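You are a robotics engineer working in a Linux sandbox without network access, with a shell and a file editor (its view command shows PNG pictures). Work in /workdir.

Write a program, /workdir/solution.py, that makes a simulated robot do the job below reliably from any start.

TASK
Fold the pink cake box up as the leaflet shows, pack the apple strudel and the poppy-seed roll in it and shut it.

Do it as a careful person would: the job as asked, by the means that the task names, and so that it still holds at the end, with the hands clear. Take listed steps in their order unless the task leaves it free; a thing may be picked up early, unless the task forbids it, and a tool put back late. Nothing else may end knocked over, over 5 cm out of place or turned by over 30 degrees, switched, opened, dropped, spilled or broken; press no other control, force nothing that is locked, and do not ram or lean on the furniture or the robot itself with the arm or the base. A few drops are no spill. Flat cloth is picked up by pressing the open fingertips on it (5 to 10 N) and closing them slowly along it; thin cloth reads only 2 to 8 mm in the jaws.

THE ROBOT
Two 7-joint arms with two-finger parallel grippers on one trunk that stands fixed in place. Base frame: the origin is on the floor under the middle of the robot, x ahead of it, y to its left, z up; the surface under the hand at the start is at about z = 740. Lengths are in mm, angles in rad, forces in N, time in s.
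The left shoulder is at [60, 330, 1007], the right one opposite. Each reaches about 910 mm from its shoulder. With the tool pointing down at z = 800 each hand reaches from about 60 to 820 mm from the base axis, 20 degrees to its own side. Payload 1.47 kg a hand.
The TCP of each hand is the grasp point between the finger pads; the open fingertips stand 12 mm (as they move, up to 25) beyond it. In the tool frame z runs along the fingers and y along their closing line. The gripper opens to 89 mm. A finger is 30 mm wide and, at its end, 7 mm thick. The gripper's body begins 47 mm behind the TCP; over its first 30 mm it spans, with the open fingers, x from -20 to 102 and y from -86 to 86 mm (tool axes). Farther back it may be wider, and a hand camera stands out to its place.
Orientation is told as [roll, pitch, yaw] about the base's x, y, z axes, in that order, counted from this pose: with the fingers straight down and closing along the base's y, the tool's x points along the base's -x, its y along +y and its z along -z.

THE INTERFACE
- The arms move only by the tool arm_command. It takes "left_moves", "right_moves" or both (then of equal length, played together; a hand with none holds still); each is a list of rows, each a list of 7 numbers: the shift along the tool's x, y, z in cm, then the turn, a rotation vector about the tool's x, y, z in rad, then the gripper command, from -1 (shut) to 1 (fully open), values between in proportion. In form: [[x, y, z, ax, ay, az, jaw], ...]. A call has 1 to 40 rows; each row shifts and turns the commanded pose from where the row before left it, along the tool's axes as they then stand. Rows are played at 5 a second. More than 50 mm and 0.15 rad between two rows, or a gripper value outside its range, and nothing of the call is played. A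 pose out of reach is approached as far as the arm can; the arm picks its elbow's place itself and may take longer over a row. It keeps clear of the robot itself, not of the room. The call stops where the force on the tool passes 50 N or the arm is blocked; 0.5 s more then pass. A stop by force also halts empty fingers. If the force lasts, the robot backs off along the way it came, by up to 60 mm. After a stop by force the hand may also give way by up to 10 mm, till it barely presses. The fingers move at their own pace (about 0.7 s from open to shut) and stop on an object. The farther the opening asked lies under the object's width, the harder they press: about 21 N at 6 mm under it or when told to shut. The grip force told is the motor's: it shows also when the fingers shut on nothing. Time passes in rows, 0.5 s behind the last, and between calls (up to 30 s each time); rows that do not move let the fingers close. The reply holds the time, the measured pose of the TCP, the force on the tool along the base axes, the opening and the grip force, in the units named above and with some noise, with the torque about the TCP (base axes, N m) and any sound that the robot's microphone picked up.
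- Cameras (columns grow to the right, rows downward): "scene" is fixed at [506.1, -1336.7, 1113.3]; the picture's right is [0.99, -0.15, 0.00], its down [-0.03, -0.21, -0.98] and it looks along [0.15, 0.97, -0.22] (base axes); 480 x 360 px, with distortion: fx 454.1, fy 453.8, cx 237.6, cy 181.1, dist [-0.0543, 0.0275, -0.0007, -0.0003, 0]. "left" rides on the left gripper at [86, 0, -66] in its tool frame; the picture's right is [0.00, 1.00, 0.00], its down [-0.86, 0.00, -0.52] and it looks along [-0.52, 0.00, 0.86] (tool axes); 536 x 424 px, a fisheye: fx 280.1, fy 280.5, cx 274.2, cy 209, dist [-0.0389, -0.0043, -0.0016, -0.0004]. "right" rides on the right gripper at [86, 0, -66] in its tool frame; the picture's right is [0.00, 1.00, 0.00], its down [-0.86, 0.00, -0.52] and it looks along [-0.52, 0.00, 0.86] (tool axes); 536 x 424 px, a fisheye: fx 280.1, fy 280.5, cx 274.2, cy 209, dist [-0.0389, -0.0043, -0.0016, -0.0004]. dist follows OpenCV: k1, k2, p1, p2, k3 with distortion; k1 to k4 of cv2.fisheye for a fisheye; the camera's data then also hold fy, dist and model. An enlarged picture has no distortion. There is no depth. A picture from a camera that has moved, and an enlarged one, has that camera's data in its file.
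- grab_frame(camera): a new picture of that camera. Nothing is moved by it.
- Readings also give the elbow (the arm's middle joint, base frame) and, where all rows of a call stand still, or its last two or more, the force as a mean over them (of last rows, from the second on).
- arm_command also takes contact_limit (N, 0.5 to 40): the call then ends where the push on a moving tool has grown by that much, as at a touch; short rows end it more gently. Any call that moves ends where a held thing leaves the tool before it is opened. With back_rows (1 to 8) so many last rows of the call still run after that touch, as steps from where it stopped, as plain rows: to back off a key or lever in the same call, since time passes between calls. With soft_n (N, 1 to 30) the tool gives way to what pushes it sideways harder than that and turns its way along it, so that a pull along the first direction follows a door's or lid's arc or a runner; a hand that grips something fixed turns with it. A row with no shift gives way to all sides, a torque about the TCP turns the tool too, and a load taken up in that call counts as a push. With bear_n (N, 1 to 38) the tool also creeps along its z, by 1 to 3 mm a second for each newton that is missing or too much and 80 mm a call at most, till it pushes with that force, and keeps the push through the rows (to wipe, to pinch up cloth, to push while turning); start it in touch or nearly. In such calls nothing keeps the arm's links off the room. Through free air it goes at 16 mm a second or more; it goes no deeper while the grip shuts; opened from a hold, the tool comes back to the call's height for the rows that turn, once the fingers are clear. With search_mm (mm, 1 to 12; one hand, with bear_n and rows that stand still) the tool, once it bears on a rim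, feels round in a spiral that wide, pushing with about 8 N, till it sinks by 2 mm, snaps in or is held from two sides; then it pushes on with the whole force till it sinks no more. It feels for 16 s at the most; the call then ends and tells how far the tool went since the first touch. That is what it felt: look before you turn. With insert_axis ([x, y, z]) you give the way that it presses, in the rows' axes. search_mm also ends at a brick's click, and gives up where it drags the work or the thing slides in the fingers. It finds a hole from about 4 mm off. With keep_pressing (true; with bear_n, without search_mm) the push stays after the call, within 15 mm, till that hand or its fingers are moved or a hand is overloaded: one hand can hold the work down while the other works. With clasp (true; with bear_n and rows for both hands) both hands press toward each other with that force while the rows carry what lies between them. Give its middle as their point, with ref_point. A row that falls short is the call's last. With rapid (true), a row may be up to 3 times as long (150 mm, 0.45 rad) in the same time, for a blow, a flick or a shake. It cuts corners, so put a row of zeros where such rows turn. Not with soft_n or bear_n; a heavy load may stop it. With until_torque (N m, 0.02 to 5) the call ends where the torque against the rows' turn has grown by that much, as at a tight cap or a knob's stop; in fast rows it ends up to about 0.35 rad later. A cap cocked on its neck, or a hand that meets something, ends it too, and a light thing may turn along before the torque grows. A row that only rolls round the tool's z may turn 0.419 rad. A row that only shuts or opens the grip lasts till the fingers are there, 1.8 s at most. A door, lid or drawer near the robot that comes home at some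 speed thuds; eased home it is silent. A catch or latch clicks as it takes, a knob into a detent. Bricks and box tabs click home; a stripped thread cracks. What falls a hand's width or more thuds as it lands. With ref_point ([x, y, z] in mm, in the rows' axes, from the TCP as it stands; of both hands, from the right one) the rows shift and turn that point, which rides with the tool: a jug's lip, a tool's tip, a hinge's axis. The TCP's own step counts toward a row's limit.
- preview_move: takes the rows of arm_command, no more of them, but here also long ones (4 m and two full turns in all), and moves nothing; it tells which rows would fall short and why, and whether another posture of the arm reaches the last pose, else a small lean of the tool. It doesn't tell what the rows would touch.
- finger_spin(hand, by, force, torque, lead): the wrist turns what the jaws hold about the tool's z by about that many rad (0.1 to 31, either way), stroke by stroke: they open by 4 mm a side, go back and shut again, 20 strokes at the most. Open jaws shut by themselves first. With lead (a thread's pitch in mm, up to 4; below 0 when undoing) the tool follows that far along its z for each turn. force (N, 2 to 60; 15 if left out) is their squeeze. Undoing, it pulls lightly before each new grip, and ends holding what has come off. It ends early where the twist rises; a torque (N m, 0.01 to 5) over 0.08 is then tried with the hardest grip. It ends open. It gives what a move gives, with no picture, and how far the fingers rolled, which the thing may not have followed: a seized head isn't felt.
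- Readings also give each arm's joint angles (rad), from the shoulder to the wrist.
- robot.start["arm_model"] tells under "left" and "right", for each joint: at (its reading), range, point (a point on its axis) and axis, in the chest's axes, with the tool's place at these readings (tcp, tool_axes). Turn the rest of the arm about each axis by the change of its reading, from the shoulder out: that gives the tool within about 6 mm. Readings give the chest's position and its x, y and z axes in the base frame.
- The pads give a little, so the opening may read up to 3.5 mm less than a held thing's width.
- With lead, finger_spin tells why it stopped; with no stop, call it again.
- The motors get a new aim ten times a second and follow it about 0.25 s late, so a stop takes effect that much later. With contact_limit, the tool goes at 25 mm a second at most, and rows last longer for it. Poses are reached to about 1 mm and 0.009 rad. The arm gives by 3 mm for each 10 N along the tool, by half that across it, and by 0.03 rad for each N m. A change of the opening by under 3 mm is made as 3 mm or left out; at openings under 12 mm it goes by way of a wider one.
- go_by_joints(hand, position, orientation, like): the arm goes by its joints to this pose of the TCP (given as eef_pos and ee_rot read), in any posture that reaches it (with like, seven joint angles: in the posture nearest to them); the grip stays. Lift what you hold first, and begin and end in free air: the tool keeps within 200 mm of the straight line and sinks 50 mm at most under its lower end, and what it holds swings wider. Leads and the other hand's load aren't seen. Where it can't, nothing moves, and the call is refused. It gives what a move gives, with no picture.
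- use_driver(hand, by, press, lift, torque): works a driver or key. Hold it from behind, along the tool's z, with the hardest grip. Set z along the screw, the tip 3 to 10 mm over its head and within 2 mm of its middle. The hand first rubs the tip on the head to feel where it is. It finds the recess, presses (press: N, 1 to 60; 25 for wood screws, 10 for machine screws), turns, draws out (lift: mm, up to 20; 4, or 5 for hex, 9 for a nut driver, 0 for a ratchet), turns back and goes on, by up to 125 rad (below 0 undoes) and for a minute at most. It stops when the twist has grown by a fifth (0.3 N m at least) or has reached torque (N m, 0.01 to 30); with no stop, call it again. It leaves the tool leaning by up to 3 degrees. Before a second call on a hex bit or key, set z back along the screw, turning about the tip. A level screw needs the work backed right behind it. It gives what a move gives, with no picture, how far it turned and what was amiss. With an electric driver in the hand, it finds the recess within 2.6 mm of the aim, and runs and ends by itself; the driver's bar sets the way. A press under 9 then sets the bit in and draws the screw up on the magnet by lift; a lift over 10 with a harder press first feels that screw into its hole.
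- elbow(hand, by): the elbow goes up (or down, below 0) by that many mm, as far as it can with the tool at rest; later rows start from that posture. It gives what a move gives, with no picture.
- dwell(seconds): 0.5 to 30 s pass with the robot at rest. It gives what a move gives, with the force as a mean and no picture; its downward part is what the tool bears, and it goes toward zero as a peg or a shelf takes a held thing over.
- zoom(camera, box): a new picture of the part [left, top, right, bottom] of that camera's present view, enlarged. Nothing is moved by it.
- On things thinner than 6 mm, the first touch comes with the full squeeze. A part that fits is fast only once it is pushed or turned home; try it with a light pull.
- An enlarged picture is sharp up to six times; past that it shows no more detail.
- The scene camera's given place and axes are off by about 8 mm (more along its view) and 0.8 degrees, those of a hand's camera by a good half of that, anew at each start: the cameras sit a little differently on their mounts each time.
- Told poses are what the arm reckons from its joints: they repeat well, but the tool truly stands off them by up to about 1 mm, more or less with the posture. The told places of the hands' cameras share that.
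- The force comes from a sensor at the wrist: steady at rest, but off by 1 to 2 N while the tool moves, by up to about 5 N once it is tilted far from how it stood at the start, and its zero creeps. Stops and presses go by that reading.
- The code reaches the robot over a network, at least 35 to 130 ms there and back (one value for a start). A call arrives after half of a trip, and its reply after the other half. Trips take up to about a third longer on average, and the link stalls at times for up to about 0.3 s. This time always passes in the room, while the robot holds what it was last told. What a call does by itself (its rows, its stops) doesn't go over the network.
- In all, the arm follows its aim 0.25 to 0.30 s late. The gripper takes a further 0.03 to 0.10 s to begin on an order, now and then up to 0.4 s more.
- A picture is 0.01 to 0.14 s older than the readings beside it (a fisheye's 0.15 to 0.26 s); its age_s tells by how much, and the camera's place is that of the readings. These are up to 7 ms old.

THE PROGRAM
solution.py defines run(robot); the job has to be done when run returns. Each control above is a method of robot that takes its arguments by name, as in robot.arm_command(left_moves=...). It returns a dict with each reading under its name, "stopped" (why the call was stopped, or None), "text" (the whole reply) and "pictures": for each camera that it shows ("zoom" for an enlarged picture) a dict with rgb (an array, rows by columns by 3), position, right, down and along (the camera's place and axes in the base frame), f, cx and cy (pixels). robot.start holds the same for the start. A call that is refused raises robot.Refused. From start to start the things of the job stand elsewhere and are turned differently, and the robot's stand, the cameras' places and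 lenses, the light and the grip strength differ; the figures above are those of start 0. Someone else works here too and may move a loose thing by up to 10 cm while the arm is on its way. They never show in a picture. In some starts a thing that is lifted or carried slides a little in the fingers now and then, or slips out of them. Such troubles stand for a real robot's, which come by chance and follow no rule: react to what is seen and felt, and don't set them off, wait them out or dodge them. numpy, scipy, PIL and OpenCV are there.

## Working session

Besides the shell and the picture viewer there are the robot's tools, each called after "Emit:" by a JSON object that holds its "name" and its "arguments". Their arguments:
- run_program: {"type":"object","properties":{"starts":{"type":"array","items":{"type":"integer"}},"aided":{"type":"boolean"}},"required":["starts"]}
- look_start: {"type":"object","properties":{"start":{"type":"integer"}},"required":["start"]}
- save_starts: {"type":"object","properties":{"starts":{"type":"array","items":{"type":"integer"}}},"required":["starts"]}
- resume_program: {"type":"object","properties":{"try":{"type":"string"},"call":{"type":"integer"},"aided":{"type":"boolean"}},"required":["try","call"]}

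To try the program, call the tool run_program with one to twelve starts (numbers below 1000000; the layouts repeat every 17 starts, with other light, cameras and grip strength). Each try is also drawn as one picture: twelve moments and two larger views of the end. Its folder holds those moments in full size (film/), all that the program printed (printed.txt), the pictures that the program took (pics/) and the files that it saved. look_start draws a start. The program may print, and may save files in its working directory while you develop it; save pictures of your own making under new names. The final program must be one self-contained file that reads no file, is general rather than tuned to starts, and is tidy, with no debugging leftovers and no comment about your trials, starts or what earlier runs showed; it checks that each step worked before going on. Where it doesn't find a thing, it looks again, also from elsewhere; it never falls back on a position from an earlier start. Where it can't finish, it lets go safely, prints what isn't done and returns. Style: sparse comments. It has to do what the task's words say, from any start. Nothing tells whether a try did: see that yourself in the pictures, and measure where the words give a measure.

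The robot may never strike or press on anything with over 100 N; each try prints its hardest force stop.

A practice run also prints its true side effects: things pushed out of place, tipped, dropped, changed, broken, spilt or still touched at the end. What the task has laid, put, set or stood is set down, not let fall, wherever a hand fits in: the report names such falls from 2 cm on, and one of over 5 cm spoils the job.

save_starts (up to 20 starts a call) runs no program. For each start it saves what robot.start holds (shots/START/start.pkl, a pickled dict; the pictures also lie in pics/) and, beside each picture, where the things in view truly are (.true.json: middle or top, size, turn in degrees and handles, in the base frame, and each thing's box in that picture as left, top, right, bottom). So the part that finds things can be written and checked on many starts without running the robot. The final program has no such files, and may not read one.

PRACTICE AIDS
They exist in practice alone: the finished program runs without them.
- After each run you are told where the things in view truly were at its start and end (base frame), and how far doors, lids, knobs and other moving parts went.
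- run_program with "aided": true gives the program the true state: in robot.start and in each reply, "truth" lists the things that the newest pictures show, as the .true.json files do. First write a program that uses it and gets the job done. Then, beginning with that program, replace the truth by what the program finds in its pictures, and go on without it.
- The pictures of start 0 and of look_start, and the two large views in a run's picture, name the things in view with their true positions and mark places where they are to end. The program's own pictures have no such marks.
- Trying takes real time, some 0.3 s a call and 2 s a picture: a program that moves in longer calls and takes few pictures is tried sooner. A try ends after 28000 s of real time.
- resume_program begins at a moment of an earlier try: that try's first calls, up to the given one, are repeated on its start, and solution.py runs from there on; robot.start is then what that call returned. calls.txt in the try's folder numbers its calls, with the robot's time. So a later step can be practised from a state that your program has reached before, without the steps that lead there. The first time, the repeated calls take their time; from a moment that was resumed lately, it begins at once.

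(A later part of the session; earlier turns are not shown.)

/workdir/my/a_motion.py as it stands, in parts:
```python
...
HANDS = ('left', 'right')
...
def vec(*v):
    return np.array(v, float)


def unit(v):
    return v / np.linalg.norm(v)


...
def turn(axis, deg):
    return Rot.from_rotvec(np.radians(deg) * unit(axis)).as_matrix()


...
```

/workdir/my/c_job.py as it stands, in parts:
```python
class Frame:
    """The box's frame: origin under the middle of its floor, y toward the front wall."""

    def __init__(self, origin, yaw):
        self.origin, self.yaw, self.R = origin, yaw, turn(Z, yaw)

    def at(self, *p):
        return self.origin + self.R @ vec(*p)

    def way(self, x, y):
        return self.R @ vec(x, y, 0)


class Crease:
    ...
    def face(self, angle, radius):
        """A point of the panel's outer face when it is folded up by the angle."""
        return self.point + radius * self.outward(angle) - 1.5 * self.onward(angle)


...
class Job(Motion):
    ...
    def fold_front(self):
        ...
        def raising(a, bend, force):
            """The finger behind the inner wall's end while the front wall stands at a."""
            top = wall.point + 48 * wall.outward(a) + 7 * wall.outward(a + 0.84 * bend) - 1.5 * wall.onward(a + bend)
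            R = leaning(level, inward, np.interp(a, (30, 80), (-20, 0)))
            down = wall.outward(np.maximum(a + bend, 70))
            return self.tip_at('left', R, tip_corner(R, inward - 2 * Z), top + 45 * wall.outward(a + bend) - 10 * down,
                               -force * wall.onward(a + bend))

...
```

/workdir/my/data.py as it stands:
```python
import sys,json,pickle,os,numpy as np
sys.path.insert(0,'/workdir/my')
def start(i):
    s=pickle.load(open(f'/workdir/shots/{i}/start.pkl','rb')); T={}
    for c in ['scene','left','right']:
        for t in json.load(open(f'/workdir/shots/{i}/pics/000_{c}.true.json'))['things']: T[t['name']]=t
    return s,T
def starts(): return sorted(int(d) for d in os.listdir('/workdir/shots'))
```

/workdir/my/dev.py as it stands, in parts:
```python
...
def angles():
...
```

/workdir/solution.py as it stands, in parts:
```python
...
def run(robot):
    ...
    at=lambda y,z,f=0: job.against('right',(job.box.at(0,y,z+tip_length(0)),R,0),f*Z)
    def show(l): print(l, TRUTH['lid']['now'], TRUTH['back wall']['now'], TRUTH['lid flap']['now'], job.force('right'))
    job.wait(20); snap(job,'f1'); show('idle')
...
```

View /workdir/my/all_left_0.png

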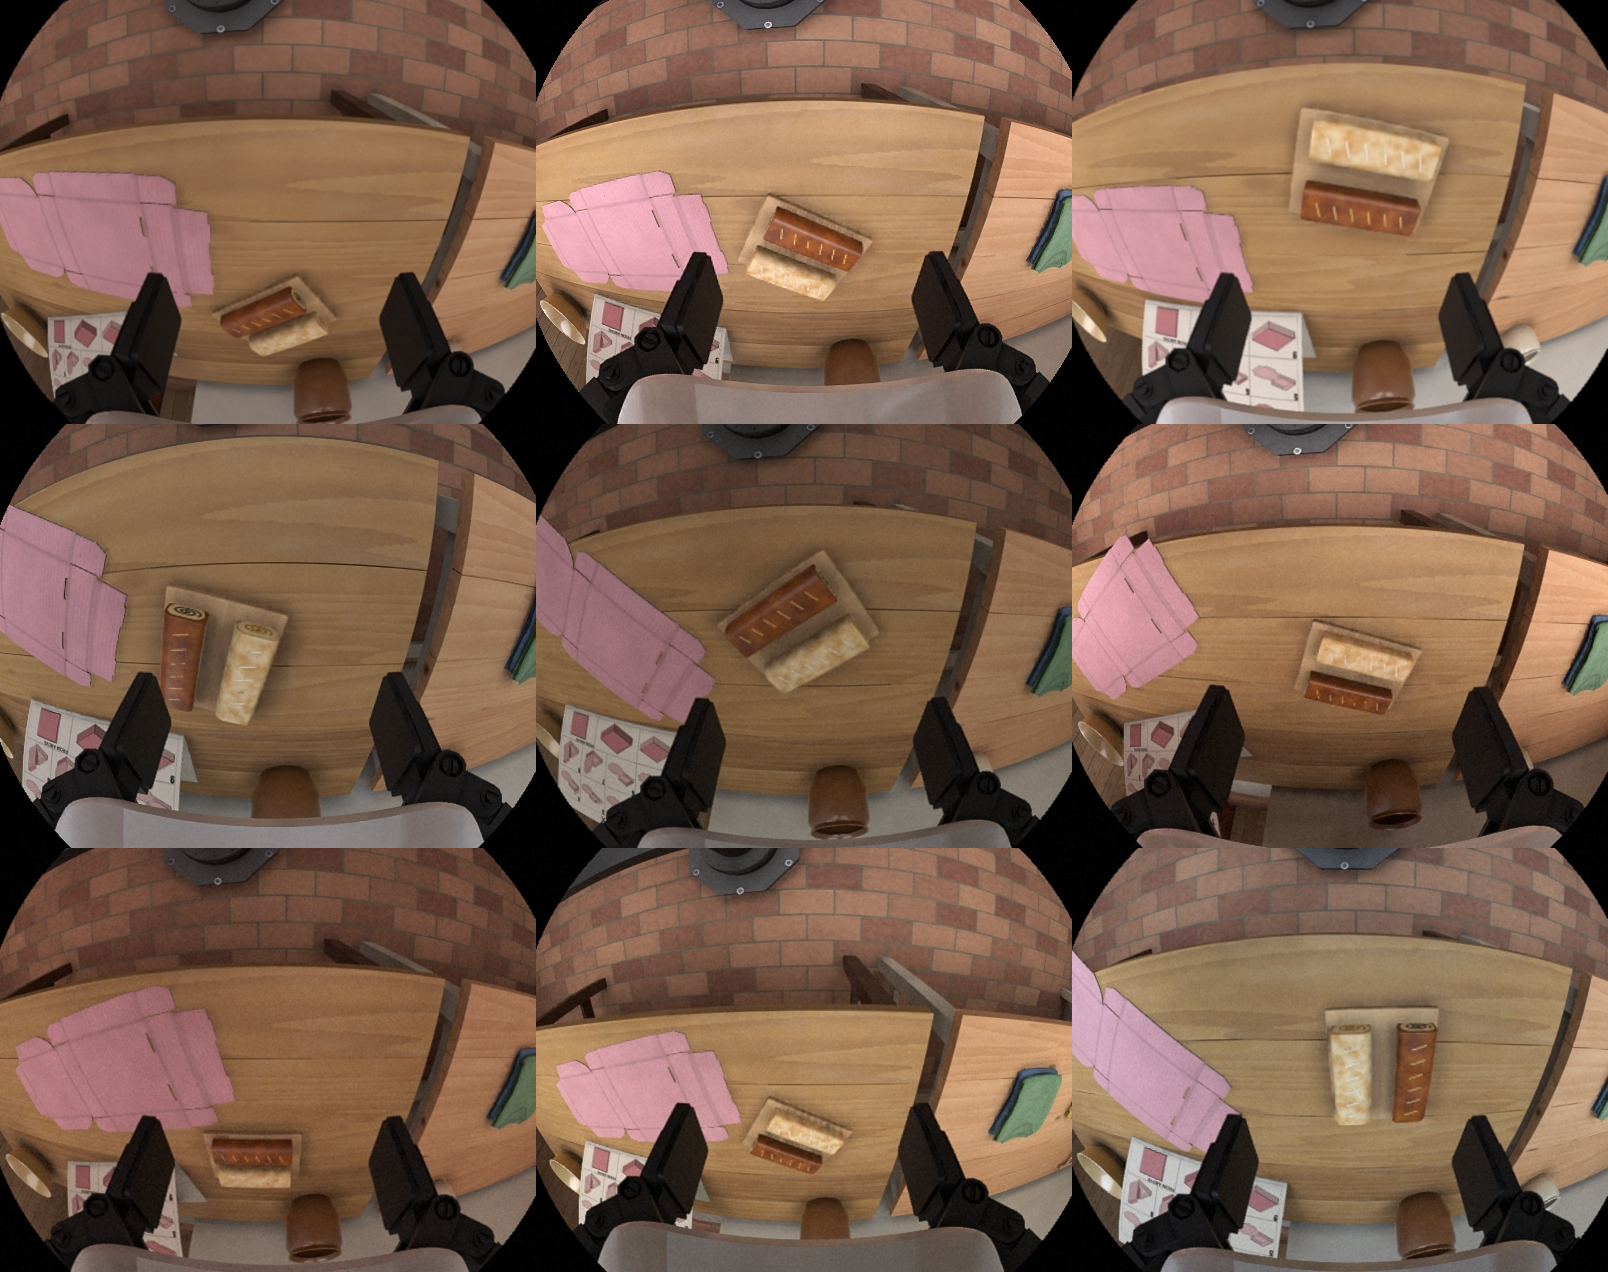

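View /workdir/my/leaf.png

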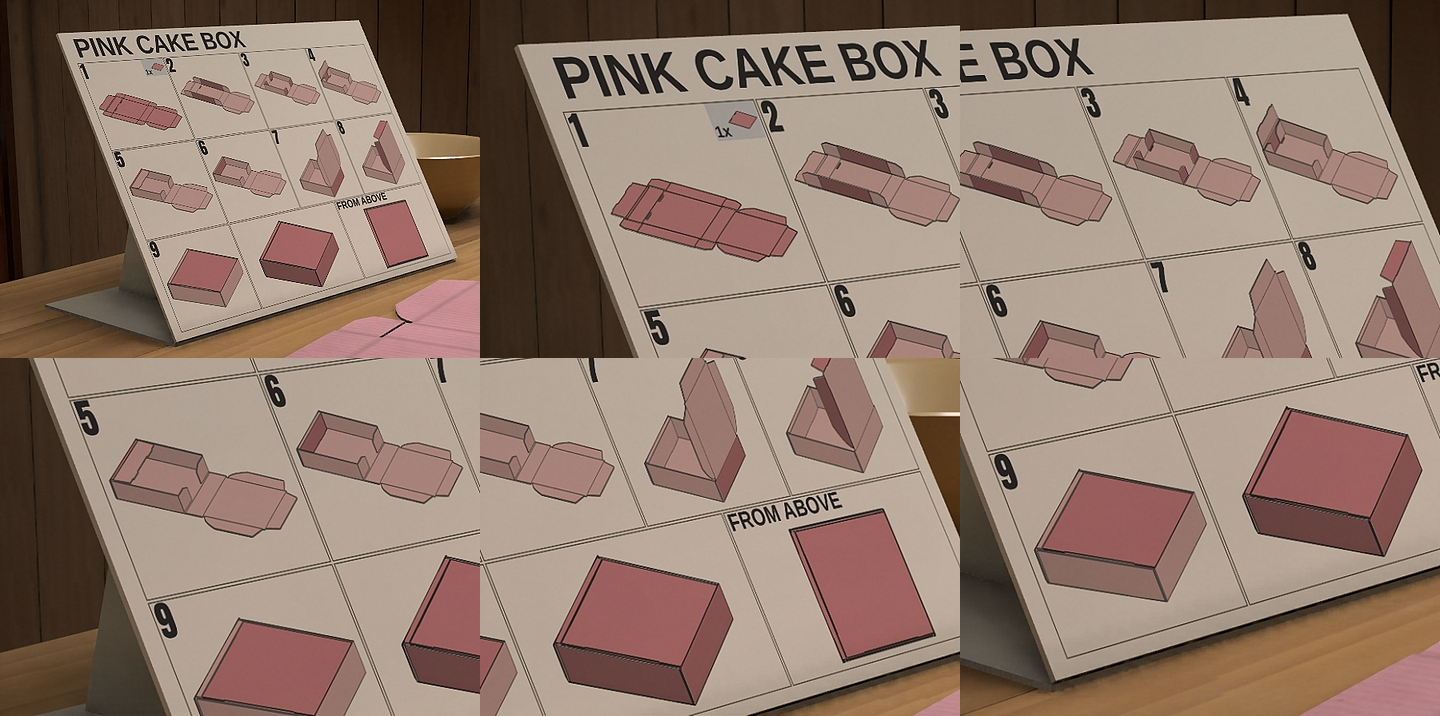

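```bash
cd /workdir && ls runs/047_start8/pics | head -20; wc -l runs/047_start8/calls.txt; python3 -c "
from PIL import Image
ims=[Image.open(f'runs/047_start8/{n}.png') for n in ('a','p','p2')]
M=Image.new('RGB',(536*3,424))
for k,i in enumerate(ims): M.paste(i,(k*536,0))
M.save('my/m.png')"; tail -45 runs/047_start8/solution.py
```

```text
179_zoom.json
179_zoom.png
180_scene.json
180_scene.png
190_left.json
190_left.png
196_left.json
196_left.png
204_left.json
204_left.png
210_left.json
210_left.png
168 runs/047_start8/calls.txt
        p, _ = job.pose(hand); B = job.box.R
        s = f"p={B.T @ (p - job.box.origin)} e={B.T @ (p - job.aim[hand][0])} F={B.T @ job.force(hand)} w={job.width(hand)}"
    print(f"{job.now['time']:.0f}", label, s, *more, angles())
def snap(job, name, cam='scene', box=None):
    if cam == 'scene' and box is None:
        c = job.scene; d = job.box.at(0, -40, 40) - c['position']; z = d @ np.array(c['along'])
        u, v, s = c['cx'] + c['f'] * (d @ np.array(c['right'])) / z, c['cy'] + c['f'] * (d @ np.array(c['down'])) / z, c['f'] * 230 / z
        box = [max(u - s, 0), max(v - s * 0.85, 0), min(u + s, 479), min(v + s * 0.65, 359)]
    r = job.note(job.robot.grab_frame(camera=cam) if box is None else job.robot.zoom(camera=cam, box=[int(v) for v in box]))
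    Image.fromarray(r['pictures'][cam if box is None else 'zoom']['rgb']).save(name + '.png')
def true_box(job):
    b = TRUTH['pink cake box']
    job.box = Frame(vec(*b['centre'][:2], 740), (b['yaw'] + 360) % 360 - 180)
def make(robot):
    robot.start.setdefault('arm_model', MODEL)
    robot.start.setdefault('chest position', [0, 0, 1007.1])
    job = Job(robot); job.note(robot.start)
    job.scene = robot.grab_frame(camera='scene'); job.note(job.scene); job.scene = job.scene['pictures']['scene']
    return job
def sheet(names, out='sheet'):
    ims = [Image.open(n + '.png') for n in names]
    M = Image.new('RGB', (480 * min(len(ims), 3), 360 * ((len(ims) + 2) // 3)))
    for k, im in enumerate(ims): M.paste(im.resize((480, 360)), (k % 3 * 480, k // 3 * 360))
    M.save(out + '.png')
def run(robot):
    job=make(robot); job.locate()
    for name,asks,place in (('apple strudel',(54,51,48,45),-42),('poppy-seed roll',(53,47),32)):
        t=TRUTH[name]
        c=vec(*t['centre']); across=vec(cos(t['yaw']),sin(t['yaw']),0)
        side=np.cross(across,Z); side*=np.sign(side[0])
        R=upright(side)
        grip=vec(c[0],c[1],757+tip_length(50))
        job.travel('left',(grip+100*Z,R,66))
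        job.go('left',(grip,R,66))
        for w in asks:
            job.jaws('left',w); print(w,job.width('left'),job.now['left_finger_force'],job.force('left'))
        job.shift('left',90*Z,step=20); job.wait(1)
        print('lifted',job.width('left'),job.now['left_finger_force'],job.force('left'),job.now['left_wrist_torque'])
        snap(job,name[0],'left'); print(TRUTH[name])
        R=upright(job.box.way(1,0)); p=job.box.at(0,place,6+tip_length(50))
        job.go('left',(p+100*Z,R,w),step=30)
        job.go('left',(p+8*Z,R,w),(p,R,w),step=20); print('down',job.width('left'),job.now['left_finger_force'],job.force('left'))
        job.jaws('left',59); job.shift('left',100*Z); snap(job,name[0]+'2','left')
        dbg(job,'placed'); print(TRUTH[name])
    sheet(['a','p','p2'])
```

View /workdir/my/m.png

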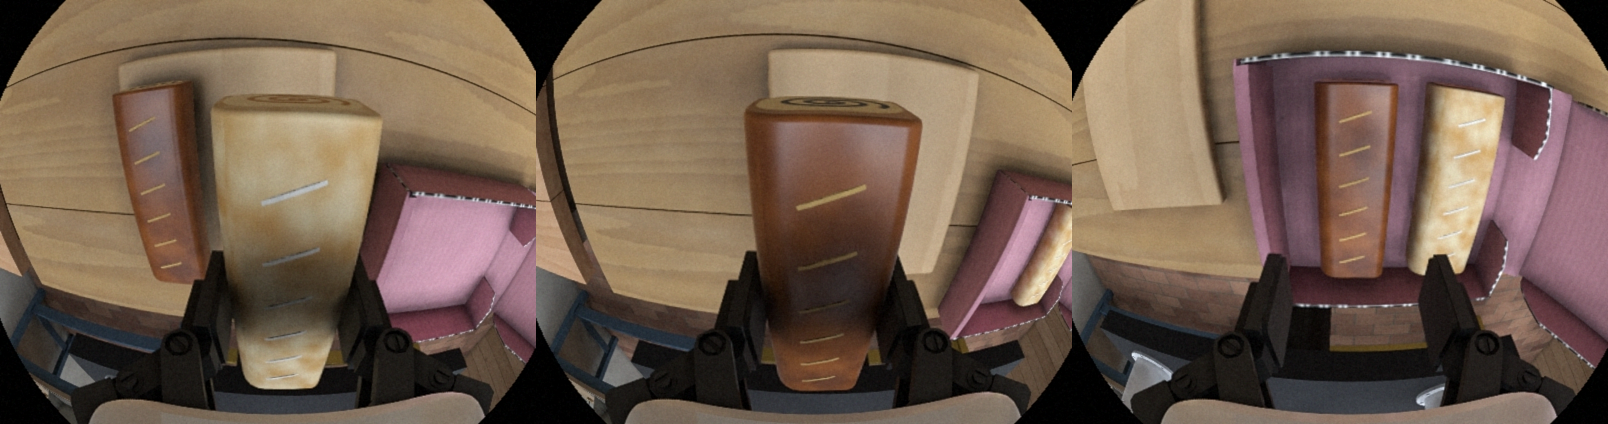

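```bash
cd /workdir && cat > my/b_vision.py <<'EOF'


COUNTER = 740.0
CARD = 3.0


def mirrored(*half):
    return np.array([*half, *[(-x, y) for x, y in half[::-1]]], float)


def cut_pattern():
    """Each panel of the flat blank: its parent, the way out from its crease, and its outline, begun on the crease."""
    panels = {
        'floor': (None, Y, mirrored((91.5, -96.5), (91.5, 96.5))),
        'front wall': ('floor', Y, mirrored((94, 96.5), (94, 144.5))),
        'wall top': ('front wall', Y, mirrored((90, 144.5), (90, 151.5))),
        'inner wall': ('wall top', Y, mirrored((90, 151.5), (87, 196.5), (69, 196.5), (69, 199.5), (34, 199.5), (34, 196.5))),
        'back wall': ('floor', -Y, mirrored((91.5, -96.5), (91.5, -144.5))),
        'lid': ('back wall', -Y, mirrored((87, -144.5), (87, -327.5))),
        'flap': ('lid', -Y, mirrored((81.5, -327.5), (70, -367)))}
    for name, sign in (('near', -1), ('far', 1)):
        side = name + ' side'
        for panel, parent, way, outline in (
                ('side', 'floor', sign * X, ((91.5, -93.3), (139.5, -93.3), (139.5, 93.3), (91.5, 93.3))),
                ('front ear', side, Y, ((95, 93.3), (138.5, 93.3), (138.5, 132), (128.5, 152), (95, 152))),
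                ('back ear', side, -Y, ((95, -93.3), (138.5, -93.3), (138.5, -128), (128, -147.5), (95, -147.5))),
                ('wing', 'lid', sign * X, ((87, -150.5), (94, -152.5), (102, -157.5), (109, -164.5), (118, -177.5),
                                           (126, -194.5), (126, -305), (87, -320)))):
            panels[f'{name} {panel}'] = parent, way, np.array(outline, float) * (sign, 1)
    return panels


def grid(xs, ys):
    return np.stack(np.meshgrid(xs, ys, [0.0]), -1).reshape(-1, 3)


def steps(half, step):
    return np.arange(-(half // step), half // step + 1) * float(step)


class Sheet:
    """A flat outline, with points along its rim and over its face."""

    def __init__(self, outline, thickness):
        self.thickness = thickness
        corners = np.c_[outline, np.zeros(len(outline))]
        sense = np.sign(cv2.contourArea(outline.astype(np.float32), True))
        loop, rim, normal = [], [], []
        for a, b in zip(corners, np.roll(corners, -1, 0)):
            length = np.linalg.norm(b - a)
            loop += list(np.linspace(a, b, 1 + int(length / 12), endpoint=False))
            for s in steps(length / 2 - 3, 5):
                rim.append((a + b) / 2 + s * unit(b - a))
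                normal.append(sense * np.cross(unit(b - a), Z))
        self.loop, self.rim, self.normal = np.array(loop), np.array(rim), np.array(normal)
        half = np.ptp(outline, axis=0) / 2
        points = (corners.min(0) + corners.max(0)) / 2 + grid(steps(half[0] - 2, 20), steps(half[1] - 2, 20))
        self.face = points[[cv2.pointPolygonTest(outline.astype(np.float32), (x, y), False) > 0 for x, y, _ in points]]


class Frame:
    """A place on the counter and a turn about the vertical."""

    def __init__(self, x, y, yaw, z=COUNTER):
        self.origin, self.yaw = vec(x, y, z), yaw

    @property
    def R(self):
        return turn(Z, self.yaw)

    def at(self, *p):
        return self.origin + self.R @ vec(*p)

    def way(self, x, y):
        return self.R @ vec(x, y, 0)

    def local(self, point):
        return (point - self.origin) @ self.R


class Box(Frame):
    """The box as it is folded so far. Its origin lies under the middle of its floor, y points to the front wall."""

    name, least_step = 'pink cake box', 0.3
    PANELS = cut_pattern()
    SHEETS = {name: Sheet(outline, CARD) for name, (_, _, outline) in PANELS.items()}

    def __init__(self, *place):
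        super().__init__(*place)
        self.angles = dict.fromkeys(self.PANELS, 0.0)

    def parts(self):
        placed = {None: (self.R, self.origin + CARD / 2 * Z)}
        for name, (parent, way, outline) in self.PANELS.items():
            R, t = placed[parent]
            if self.angles[name]:
                fold, hinge = turn(vec(way[1], -way[0], 0), self.angles[name]), vec(*outline[0], 0)
                R, t = R @ fold, t + R @ (hinge - fold @ hinge)
            placed[name] = R, t
        return [(self.SHEETS[name], *placed[name]) for name in self.PANELS]

    def probes(self):
        points = np.vstack([sheet.face @ R.T + t for sheet, R, t in self.parts()])
        return self.local(points), np.full(len(points), 1 / len(points))

    @staticmethod
    def tint(view):
        return 2 * view.pink - 1


class Pastry(Frame):
    """A bar with rounded edges, 150 mm long along its x."""

    least_step = 0.3
    LAYERS = [(height, Sheet(mirrored((75, -half), (75, half)), 0)) for height, half in ((7, 25.5), (22, 25.5), (29, 19))]

    def __init__(self, name, *place):
        super().__init__(*place)
        self.name = name

    def parts(self):
        return [(sheet, self.R, self.origin + height * Z) for height, sheet in self.LAYERS]

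    @staticmethod
    def probes():
        inside = grid(steps(64, 16), (-15, 0, 15)) + 26 * Z
        around = np.vstack([grid(steps(64, 16), (-41, 41)), grid((-90, 90), (-15, 0, 15))]) + 12 * Z
        return np.vstack([inside, around]), np.r_[np.full(len(inside), 1 / len(inside)), np.full(len(around), -1 / len(around))]

    def tint(self, view):
        return view.brown if self.name == 'poppy-seed roll' else view.cream


class View:
    """A hand camera's picture. `mount` corrects the camera's told place (mm) and axes (degrees)."""

    def __init__(self, picture, mount):
        self.lens, self.mount = picture, mount
        self.told = np.array([picture[k] for k in ('right', 'down', 'along')], float).T
        self.rgb = cv2.GaussianBlur(picture['rgb'].astype(np.float32), (0, 0), 0.8) + 1

    @property
    def eye(self):
        return np.array(self.lens['position'], float) + self.told @ self.mount[:3]

    def project(self, points):
        lens = self.lens
        x, y, z = np.moveaxis((points - self.eye) @ (self.told @ cv2.Rodrigues(np.radians(self.mount[3:]))[0]), -1, 0)
        r = np.sqrt(x * x + y * y) + 1e-9
        t = np.minimum(np.arctan2(r, z), 1.5)
        scale = t * np.polyval([*lens['dist'][::-1], 1], t * t) / r
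        return np.stack([lens['cx'] + lens['f'] * x * scale, lens['cy'] + lens['fy'] * y * scale], -1)

    @staticmethod
    def read(image, pixels):
        flat = pixels.reshape(-1, pixels.shape[-2], 2).astype(np.float32)
        return cv2.remap(image, flat, None, cv2.INTER_LINEAR).reshape(*pixels.shape[:-1], *image.shape[2:])

    def wood(self):
        """The colour of the counter's top."""
        colours = self.read(self.rgb, self.project(grid(range(450, 750, 10), range(-400, 400, 10)) + COUNTER * Z))
        R, G, B = colours.T
        return np.median(colours[(G > 35) & (B < 0.86 * G) & (R < 1.6 * G)], axis=0)

    def sort_colours(self, wood):
        R, G, B = np.moveaxis(self.rgb / wood, -1, 0)
        red, blue = R / G, B / G
        rows, columns = np.indices(G.shape)
        down, right = (rows - self.lens['cy']) / self.lens['fy'], (columns - self.lens['cx']) / self.lens['f']
        dark = ndimage.maximum_filter(R < 0.24, 3)
        grey = ndimage.binary_dilation(ndimage.binary_opening((red < 0.93) & (blue > 1.2), iterations=2), iterations=3)
        self.clear = ((down < 0.58) & (np.hypot(down, right) < 0.98) & ~dark).astype(np.float32)
        self.known = self.clear * ~grey
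        self.pink = np.clip(np.minimum((blue - 1) / 0.5, (3.38 * red + 1.42 * blue - 4.8) / 0.8), 0, 1.2)
        self.brown = np.clip(np.minimum(np.log(R / B) / 0.7, np.log(red) / 0.35), 0, 1.2)
        self.cream = np.clip(np.log(G) / 0.4, -1, 1.5) - 2 * np.clip(np.maximum(blue - 1.33, red - 1.05) / 0.15, 0, 1) * (G > 1)

    def faces(self, thing):
        """The thing's sheets, each moved to its face that looks at the camera."""
        eye = self.eye
        return [(sheet, R, t + R[:, 2] * np.sign((eye - t) @ R[:, 2]) * sheet.thickness / 2) for sheet, R, t in thing.parts()]

    def draw(self, thing):
        mask = np.zeros(self.known.shape, np.float32)
        for sheet, R, t in self.faces(thing):
            cv2.fillPoly(mask, [np.round(self.project(sheet.loop @ R.T + t) * 16).astype(np.int32)], 1, shift=4)
        return mask

    def rim(self, thing, outward=0):
        return self.project(np.vstack([(sheet.rim + outward * sheet.normal) @ R.T + t for sheet, R, t in self.faces(thing)]))

    def edges(self, thing, reach):
        """For the points of the thing's silhouette: their numbers, the normals, and where the picture has the edge."""
        rim, mask = self.rim(thing), self.draw(thing)
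        ahead = self.project(np.vstack([(sheet.rim + np.cross(Z, sheet.normal)) @ R.T + t for sheet, R, t in self.faces(thing)])) - rim
        normal = ahead[:, ::-1] * (1, -1) / (np.linalg.norm(ahead, axis=1, keepdims=True) + 1e-9)
        normal *= np.where(((self.rim(thing, 1) - rim) * normal).sum(1, keepdims=True) < 0, -1, 1)
        across = steps(reach + 4, 0.5)
        lines = rim[:, None] + across[:, None] * normal[:, None]
        drawn = self.read(mask, lines)
        free = (drawn[:, (across >= 1.5) & (across <= 6)].max(1) < 0.5) & (drawn[:, (across <= -1) & (across >= -4)].min(1) > 0.5)
        known = ndimage.minimum_filter1d(self.read(self.known if isinstance(thing, Box) else self.clear, lines), 15) > 0.9
        tint = self.read(thing.tint(self), lines)
        step = ndimage.correlate1d(tint, np.r_[np.ones(6), 0, -np.ones(6)] / 6, mode='nearest') * known
        step[:, np.abs(across) > reach] = 0
        best = np.argmax(step * (1 - 0.3 * np.abs(across) / reach), axis=1)
        fall = np.maximum(-np.gradient(tint, axis=1), 0) ** 2 * (np.abs(across - across[best, None]) <= 2.5) + 1e-12
        expected = free & known[:, len(across) // 2]
        found = np.flatnonzero(free & (step[np.arange(len(best)), best] > thing.least_step))
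        return found, normal[found], (rim + normal * (fall @ across / fall.sum(1))[:, None])[found], expected.sum()


def sweep(thing, views, half, step, turns):
    """The best place within reach of the thing's present one, for each of the turns, best first."""
    points, weights = thing.probes()
    shifts, found = grid(steps(half[0], step), steps(half[1], step)), []
    maps = [thing.tint(view) * (view.known if isinstance(thing, Box) else view.clear) for view in views]
    for yaw in thing.yaw + turns:
        places = thing.origin + shifts[:, None] + points @ turn(Z, yaw).T
        score = sum(view.read(image, view.project(places)) @ weights for view, image in zip(views, maps)) / len(views)
        score -= 1e-5 * (np.linalg.norm(shifts, axis=1) + 3 * abs(yaw - thing.yaw))
        found.append((score.max(), thing.origin + shifts[score.argmax()], yaw))
    return sorted(found, key=lambda f: -f[0])


def search(thing, views, half, turns):
    """Moves the thing to where it covers its colour best."""
    finer = []
    for _, thing.origin, thing.yaw in sweep(thing, views, half, 14, turns)[:4]:
        finer.append(sweep(thing, views, (16, 16), 4, steps(6, 2))[0])
    score, thing.origin, thing.yaw = max(finer, key=lambda f: f[0])
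    return score


def fit(thing, views, loose=None, mounts=()):
    """Lays the thing's silhouette on the pictures' edges. Frees the loose panels by so many degrees, and the mounts.

    Returns the share of the silhouette that lies on an edge, and how far off the thing's ends may be."""
    loose = loose or {}
    first = np.r_[thing.origin[:2], thing.yaw, [thing.angles[name] for name in loose], np.zeros(6 * len(mounts))]
    doubt = np.r_[100, 100, 30, list(loose.values()), np.tile([3, 3, 3, 0.4, 0.4, 0.4], len(mounts))]

    def misfit(values):
        thing.origin, thing.yaw = vec(*values[:2], thing.origin[2]), values[2]
        for name, angle in zip(loose, values[3:]):
            thing.angles[name] = angle
        for mount, part in zip(mounts, values[3 + len(loose):].reshape(-1, 6)):
            mount[:] = part
        off = np.concatenate([((view.rim(thing)[found] - edge) * normal).sum(1) for view, (found, normal, edge, _) in zip(views, seen)])
        return np.r_[np.sign(off) * np.sqrt(np.log1p((off / scale) ** 2)) * scale / 2, (values - first) / doubt]

    values = first.copy()
    values[len(first) - 6 * len(mounts):] = np.ravel(mounts)
    for reach, scale in ((14, 4), (8, 2), (4, 1), (3, 0.7)):
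        seen = [view.edges(thing, reach) for view in views]
        result = least_squares(misfit, values, x_scale=doubt, diff_step=None, max_nfev=8)
        values = result.x
        off = misfit(values)[:-len(first)]
    spread = np.linalg.inv(result.jac.T @ result.jac)
    share = (np.abs(off) < 0.45).sum() / max(sum(s[3] for s in seen), 30)
    return share, np.sqrt(spread[0, 0] + spread[1, 1] + 3.5 ** 2 * spread[2, 2])
EOF
cat > my/vis.py <<'EOF'
import sys,time
sys.path.insert(0,'/workdir/my')
exec(open('/workdir/my/a_motion.py').read()+open('/workdir/my/b_vision.py').read())
from data import *
from PIL import Image
np.set_printoptions(precision=1, suppress=True, linewidth=200)
def overlay(view,things,scale=1,tint=None):
    im=view.lens['rgb'].copy()
    if tint is not None: im=np.repeat((np.clip(tint,0,1)*255).astype(np.uint8)[...,None],3,2); im[view.known<0.5]=(0,0,120)
    im=cv2.resize(im,None,fx=scale,fy=scale,interpolation=cv2.INTER_CUBIC)
    for th in things:
        for sheet,R,t in view.faces(th):
            cv2.polylines(im,[np.round(((view.project(sheet.loop@R.T+t)+0.5)*scale-0.5)*16).astype(np.int32)],True,(0,255,255),1,cv2.LINE_AA,4)
        f,n,e,_=view.edges(th,4)
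        for p in e: cv2.circle(im,tuple(np.round((p+0.5)*scale-0.5).astype(int)),1,(0,255,0),-1)
    return im
def montage(ims,cols=3,out='/workdir/my/m.png'):
    h,w=ims[0].shape[:2]; M=np.zeros((h*((len(ims)+cols-1)//cols),w*cols,3),np.uint8)
    for k,i in enumerate(ims): M[k//cols*h:k//cols*h+h,k%cols*w:k%cols*w+w]=i
    Image.fromarray(M).save(out)
wrap=lambda a,p=360:(a+p/2)%p-p/2
EOF
cat > my/t1.py <<'EOF'
from vis import *
ims=[]
for i in starts():
    s,T=start(i); t0=time.time()
    V={h:View(s['pictures'][h],np.zeros(6)) for h in HANDS}
    for v in V.values(): v.sort_colours(v.wood())
    b=Box(620,-130,0); sc=search(b,list(V.values()),(230,400),steps(179,8))
    c=np.r_[b.origin[:2],b.yaw]
    sh,un=fit(b,list(V.values()))
    tb=T['pink cake box']; tr=np.r_[tb['centre'][:2],wrap(tb['yaw']-180)]
    out=f"{i:2d} {sc:.2f} {c-tr} {np.r_[b.origin[:2],b.yaw]-tr} {sh:.2f} {un:.1f} t={time.time()-t0:.1f}"
    P=[]
    for n in ('apple strudel','poppy-seed roll'):
        p=Pastry(n,640,100,0,754); sc=search(p,[V['left']],(260,330),steps(89,12)); sh,un=fit(p,[V['left']]); t=T[n]
        out+=f" | {sc:.2f} {p.origin[:2]-t['centre'][:2]} {wrap(p.yaw-t['yaw']-90,180):.0f} {sh:.2f} {un:.1f}"; P.append(p)
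    print(out)
    if i in (0,4,7): ims+=[overlay(V['right'],[b]),overlay(V['left'],[b]+P,tint=V['left'].pink),overlay(V['left'],[],tint=(V['left'].cream+1)/2.5)]
montage(ims)
EOF
cd my && python3 t1.py
```

```text
 0 1.18 [-1. -3.  1.] [-4.1  0.2  0.3] 0.66 0.8 t=3.1 | 1.26 [22.  -1.8] -1 0.67 7.7 | 0.48 [-31.8 -23.8] 0 0.55 5.1
 1 0.76 [ -4. -20.   1.] [ -6.6 -10.1  -0.4] 0.61 1.0 t=2.8 | 1.17 [-7.   5.3] -0 0.61 4.0 | 0.62 [-6.7  6.9] 0 0.81 3.2
 2 1.08 [ 4. -4.  1.] [-2.8  1.1 -0.1] 0.69 0.7 t=3.6 | 1.28 [ 6.1 -1.1] -3 0.48 2.8 | 0.51 [5.6 0.3] -0 0.81 2.9
 3 0.90 [ -6. -10.   0.] [-1.7 -3.6 -0.1] 0.71 0.9 t=2.9 | 1.53 [-4.  -4.4] -0 0.87 2.1 | 0.35 [ 0.3 -8.1] -0 0.62 2.5
 4 1.20 [-9.  4. -1.] [-11.8   4.2  -0.4] 0.63 0.8 t=3.2 | 1.31 [7.4 1.5] 0 0.76 2.9 | 0.61 [5.5 0.3] 0 0.87 2.5
 5 1.07 [ 0. -7. -1.] [ 1.1 -3.3 -0.2] 0.51 0.8 t=3.1 | 1.47 [-1.   0.4] -1 0.65 3.4 | 0.76 [-0.4 -1.9] -1 0.97 2.9
 6 1.23 [ 2. -6. -1.] [-7.8 -5.2 -0.1] 0.57 0.8 t=3.1 | 1.27 [12.8  0.8] 2 0.77 7.6 | 0.56 [-46.8  -3.6] 1 0.48 4.9
 7 1.13 [ 3. -4. -1.] [ 2.3 -0.8  0.2] 0.75 0.8 t=2.9 | 1.22 [-1.   1.8] -0 0.61 4.3 | 0.61 [-23.6   6.1] 24 0.23 8.4
 8 1.06 [-3. -3. -1.] [-1.5  3.2  0. ] 0.75 1.0 t=2.7 | 1.17 [13.8  2.4] -1 0.83 2.2 | 0.69 [11.2  6.6] -1 0.51 3.2
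 9 0.85 [-1. -4.  0.] [-0.6 -1.3  0.3] 0.83 0.7 t=2.8 | 0.98 [-31.7  29.8] -1 0.76 6.3 | 0.38 [18.4 -6.4] -1 0.50 6.4
10 0.67 [3. 2. 1.] [1.6 1.6 0.3] 0.66 0.9 t=2.7 | 1.19 [  0.8 -21.3] -0 0.70 6.7 | 0.49 [ -3.7 -19.4] -1 0.80 5.7
11 0.82 [-2. -5.  1.] [-3.9 -1.4  0.5] 0.71 0.9 t=2.6 | 1.17 [ 9.3 -1.3] 0 0.52 2.7 | 0.66 [ 1.5 -1.2] -0 0.90 2.3
12 0.63 [ 3. -6. -2.] [ 1.9  2.3 -0.8] 0.92 0.9 t=2.6 | 1.11 [ 19.5 -23.4] 0 0.70 5.8 | 0.65 [ 19.6 -16.4] -1 0.83 4.6
13 1.08 [-5. -4.  0.] [-4.4 -2.2 -0.4] 0.82 0.8 t=2.7 | 1.25 [  74.6 -228.7] -80 1.03 5.8 | 0.58 [ 5.  -1.7] 0 0.76 3.3
14 0.59 [ 0. -2. -1.] [-0.7  0.5 -0.3] 1.00 0.9 t=2.6 | 1.20 [-5.1 39.3] 10 0.42 6.0 | 0.32 [-11.8 -18.3] -1 0.41 8.7
15 0.58 [-11.  -8.  -1.] [-8.7 -2.  -0.1] 0.94 0.9 t=2.9 | 1.01 [  7.2 -41.3] -1 0.57 12.4 | 0.77 [-18.5  39.9] -0 0.45 8.7
16 1.21 [-2. -4. -1.] [-0.6  1.2 -0.6] 1.01 0.6 t=2.7 | 1.29 [ 9.1 -2.1] -0 0.49 4.0 | 0.55 [-2.9 -1.7] -0 0.89 3.4
```

View /workdir/my/m.png

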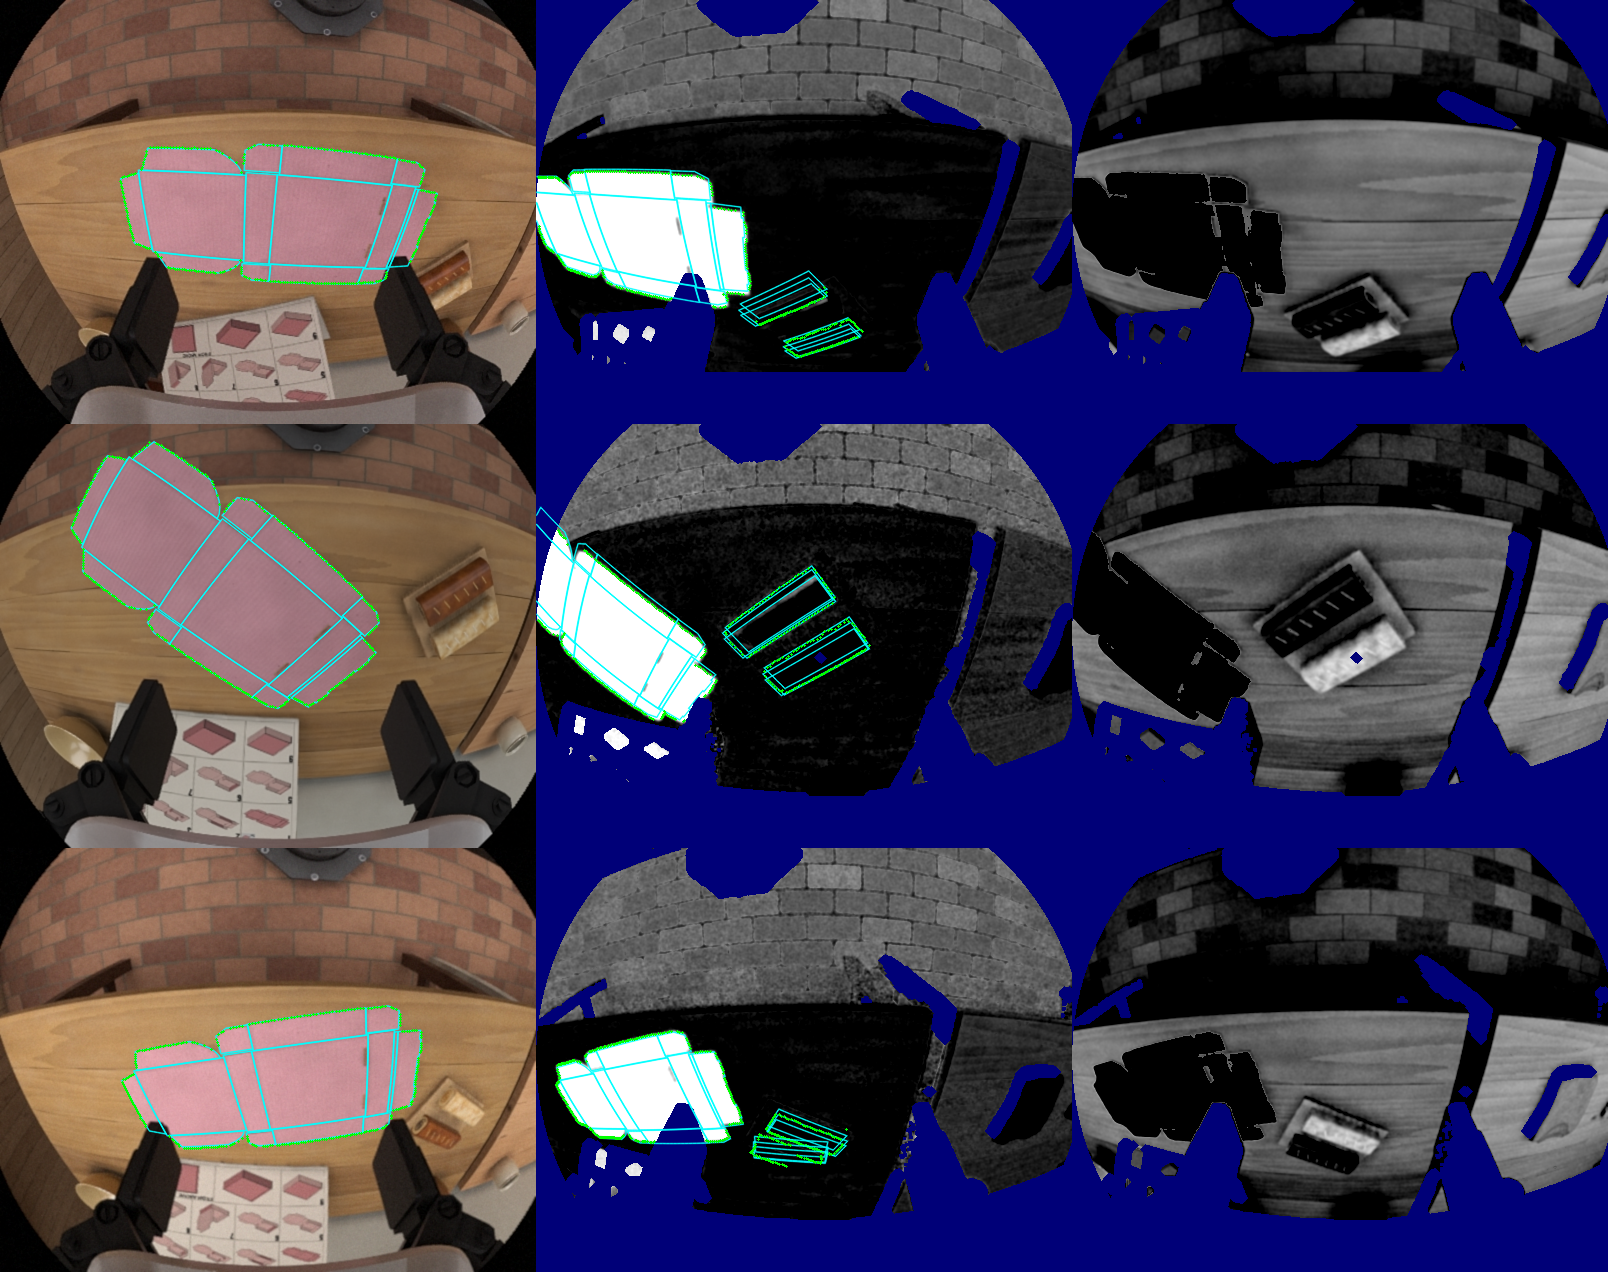

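```bash
cd /workdir/my && cat > t2.py <<'EOF'
from vis import *
from PIL import ImageDraw
ims=[]
for i in starts():
    s,T=start(i)
    V={h:View(s['pictures'][h],np.zeros(6)) for h in HANDS}
    for v in V.values(): v.sort_colours(v.wood())
    xs=np.arange(280,560,2.)
    es=[]
    for v in V.values():
        P=grid(xs,np.arange(-300,400,10.))+COUNTER*Z
        uv=v.project(P); c=v.read(v.rgb/v.wood(),uv).reshape(-1,len(xs),3); k=v.read(v.known*(v.pink<0.8),uv).reshape(-1,len(xs))
        red=np.where(k>0.9,np.log(c[...,0]/c[...,1]),np.nan)
        d=np.nanmean(red[:,:-4]-red[:,4:],0); d[np.isfinite(red).sum(0)[2:-2]<10]=0
        es.append(xs[2+np.nanargmax(d)])
    a,b=T['apple strudel'],T['poppy-seed roll']; c=(np.array(a['centre'])+b['centre'])/2
    F=Frame(c[0],c[1],a['yaw']); cor=np.array([F.at(x,y,0) for x,y in ((75,95),(-75,95),(-75,-95),(75,-95))])
    tb=T['pink cake box']
    print(i,'e',es,'board',c[:2],wrap(a['yaw'],180),'ymin',cor[:,1].min().round(),'at x',cor[cor[:,1].argmin(),0].round(),'xrange',cor[:,0].min().round(),cor[:,0].max().round(),'box',tb['centre'][:2],wrap(tb['yaw']-180))
    P=grid(np.arange(1050,250,-4.),np.arange(550,-800,-4.)).reshape(-1,200,3).transpose(1,0,2)+COUNTER*Z
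    o=View.read(V['right'].lens['rgb'],V['right'].project(P)); l=View.read(V['left'].lens['rgb'],V['left'].project(P)); o[:,:130]=l[:,:130]
    I=Image.fromarray(np.ascontiguousarray(o)); d=ImageDraw.Draw(I); d.text((2,2),str(i),fill=(255,255,0))
    for x in (400,500,600,700,800,900): d.line([0,(1050-x)/4,6,(1050-x)/4],fill=(0,255,0))
    d.line([137,0,137,200],fill=(0,255,0)); d.line([0,(1050-es[0]-375)/4,340,(1050-es[0]-375)/4],fill=(0,255,255))
    ims.append(np.array(I))
montage(ims,4)
EOF
python3 t2.py 2>&1 | grep -v Warn | grep -v nanmean
```

```text
  red=np.where(k>0.9,np.log(c[...,0]/c[...,1]),np.nan)
0 e [np.float64(408.0), np.float64(404.0)] board [765.5 186. ] 35.0 ymin 65.0 at x 759.0 xrange 650.0 881.0 box [607.0, -113.0] -5.0
1 e [np.float64(406.0), np.float64(406.0)] board [656. 136.] -27.0 ymin 17.0 at x 680.0 xrange 546.0 766.0 box [656.0, -212.0] 7.0
2 e [np.float64(368.0), np.float64(358.0)] board [504. 146.] -11.0 ymin 38.0 at x 559.0 xrange 412.0 596.0 box [652.0, -252.0] -1.0
3 e [np.float64(398.0), np.float64(404.0)] board [684.  97.] 74.0 ymin -1.0 at x 755.0 xrange 572.0 796.0 box [570.0, -228.0] -28.0
4 e [np.float64(362.0), np.float64(336.0)] board [530.5 167.5] 35.0 ymin 47.0 at x 524.0 xrange 415.0 646.0 box [573.0, -182.0] -41.0
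5 e [np.float64(404.0), np.float64(414.0)] board [653. 196.] -17.0 ymin 83.0 at x 697.0 xrange 554.0 752.0 box [564.0, -291.0] 27.0
6 e [np.float64(410.0), np.float64(318.0)] board [788. 161.] 0.0 ymin 66.0 at x 713.0 xrange 713.0 863.0 box [588.0, -74.0] 11.0
7 e [np.float64(458.0), np.float64(462.0)] board [737.5 228.5] -29.0 ymin 109.0 at x 757.0 xrange 626.0 849.0 box [645.0, -90.0] 9.0
8 e [np.float64(412.0), np.float64(414.0)] board [596.  59.] -87.0 ymin -21.0 at x 505.0 xrange 497.0 695.0 box [637.0, -379.0] -41.0
9 e [np.float64(342.0), np.float64(412.0)] board [691.  253.5] 55.0 ymin 138.0 at x 726.0 xrange 570.0 812.0 box [621.0, -102.0] 20.0
10 e [np.float64(408.0), np.float64(410.0)] board [669.   75.5] -2.0 ymin -22.0 at x 741.0 xrange 591.0 747.0 box [547.0, -302.0] -11.0
11 e [np.float64(514.0), np.float64(356.0)] board [636. 258.] 1.0 ymin 162.0 at x 563.0 xrange 559.0 713.0 box [560.0, -107.0] -23.0
12 e [np.float64(414.0), np.float64(414.0)] board [611. 225.] 48.0 ymin 106.0 at x 631.0 xrange 490.0 732.0 box [641.0, -218.0] -6.0
13 e [np.float64(372.0), np.float64(408.0)] board [588.5 223.5] -51.0 ymin 105.0 at x 562.0 xrange 467.0 710.0 box [621.0, -140.0] -36.0
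14 e [np.float64(408.0), np.float64(412.0)] board [635.  65.] -4.0 ymin -35.0 at x 703.0 xrange 554.0 716.0 box [572.0, -300.0] 1.0
15 e [np.float64(458.0), np.float64(454.0)] board [681.   93.5] -70.0 ymin -9.0 at x 617.0 xrange 566.0 796.0 box [631.0, -222.0] -11.0
16 e [np.float64(360.0), np.float64(310.0)] board [546. 114.] 40.0 ymin -7.0 at x 550.0 xrange 427.0 665.0 box [520.0, -252.0] -3.0
```

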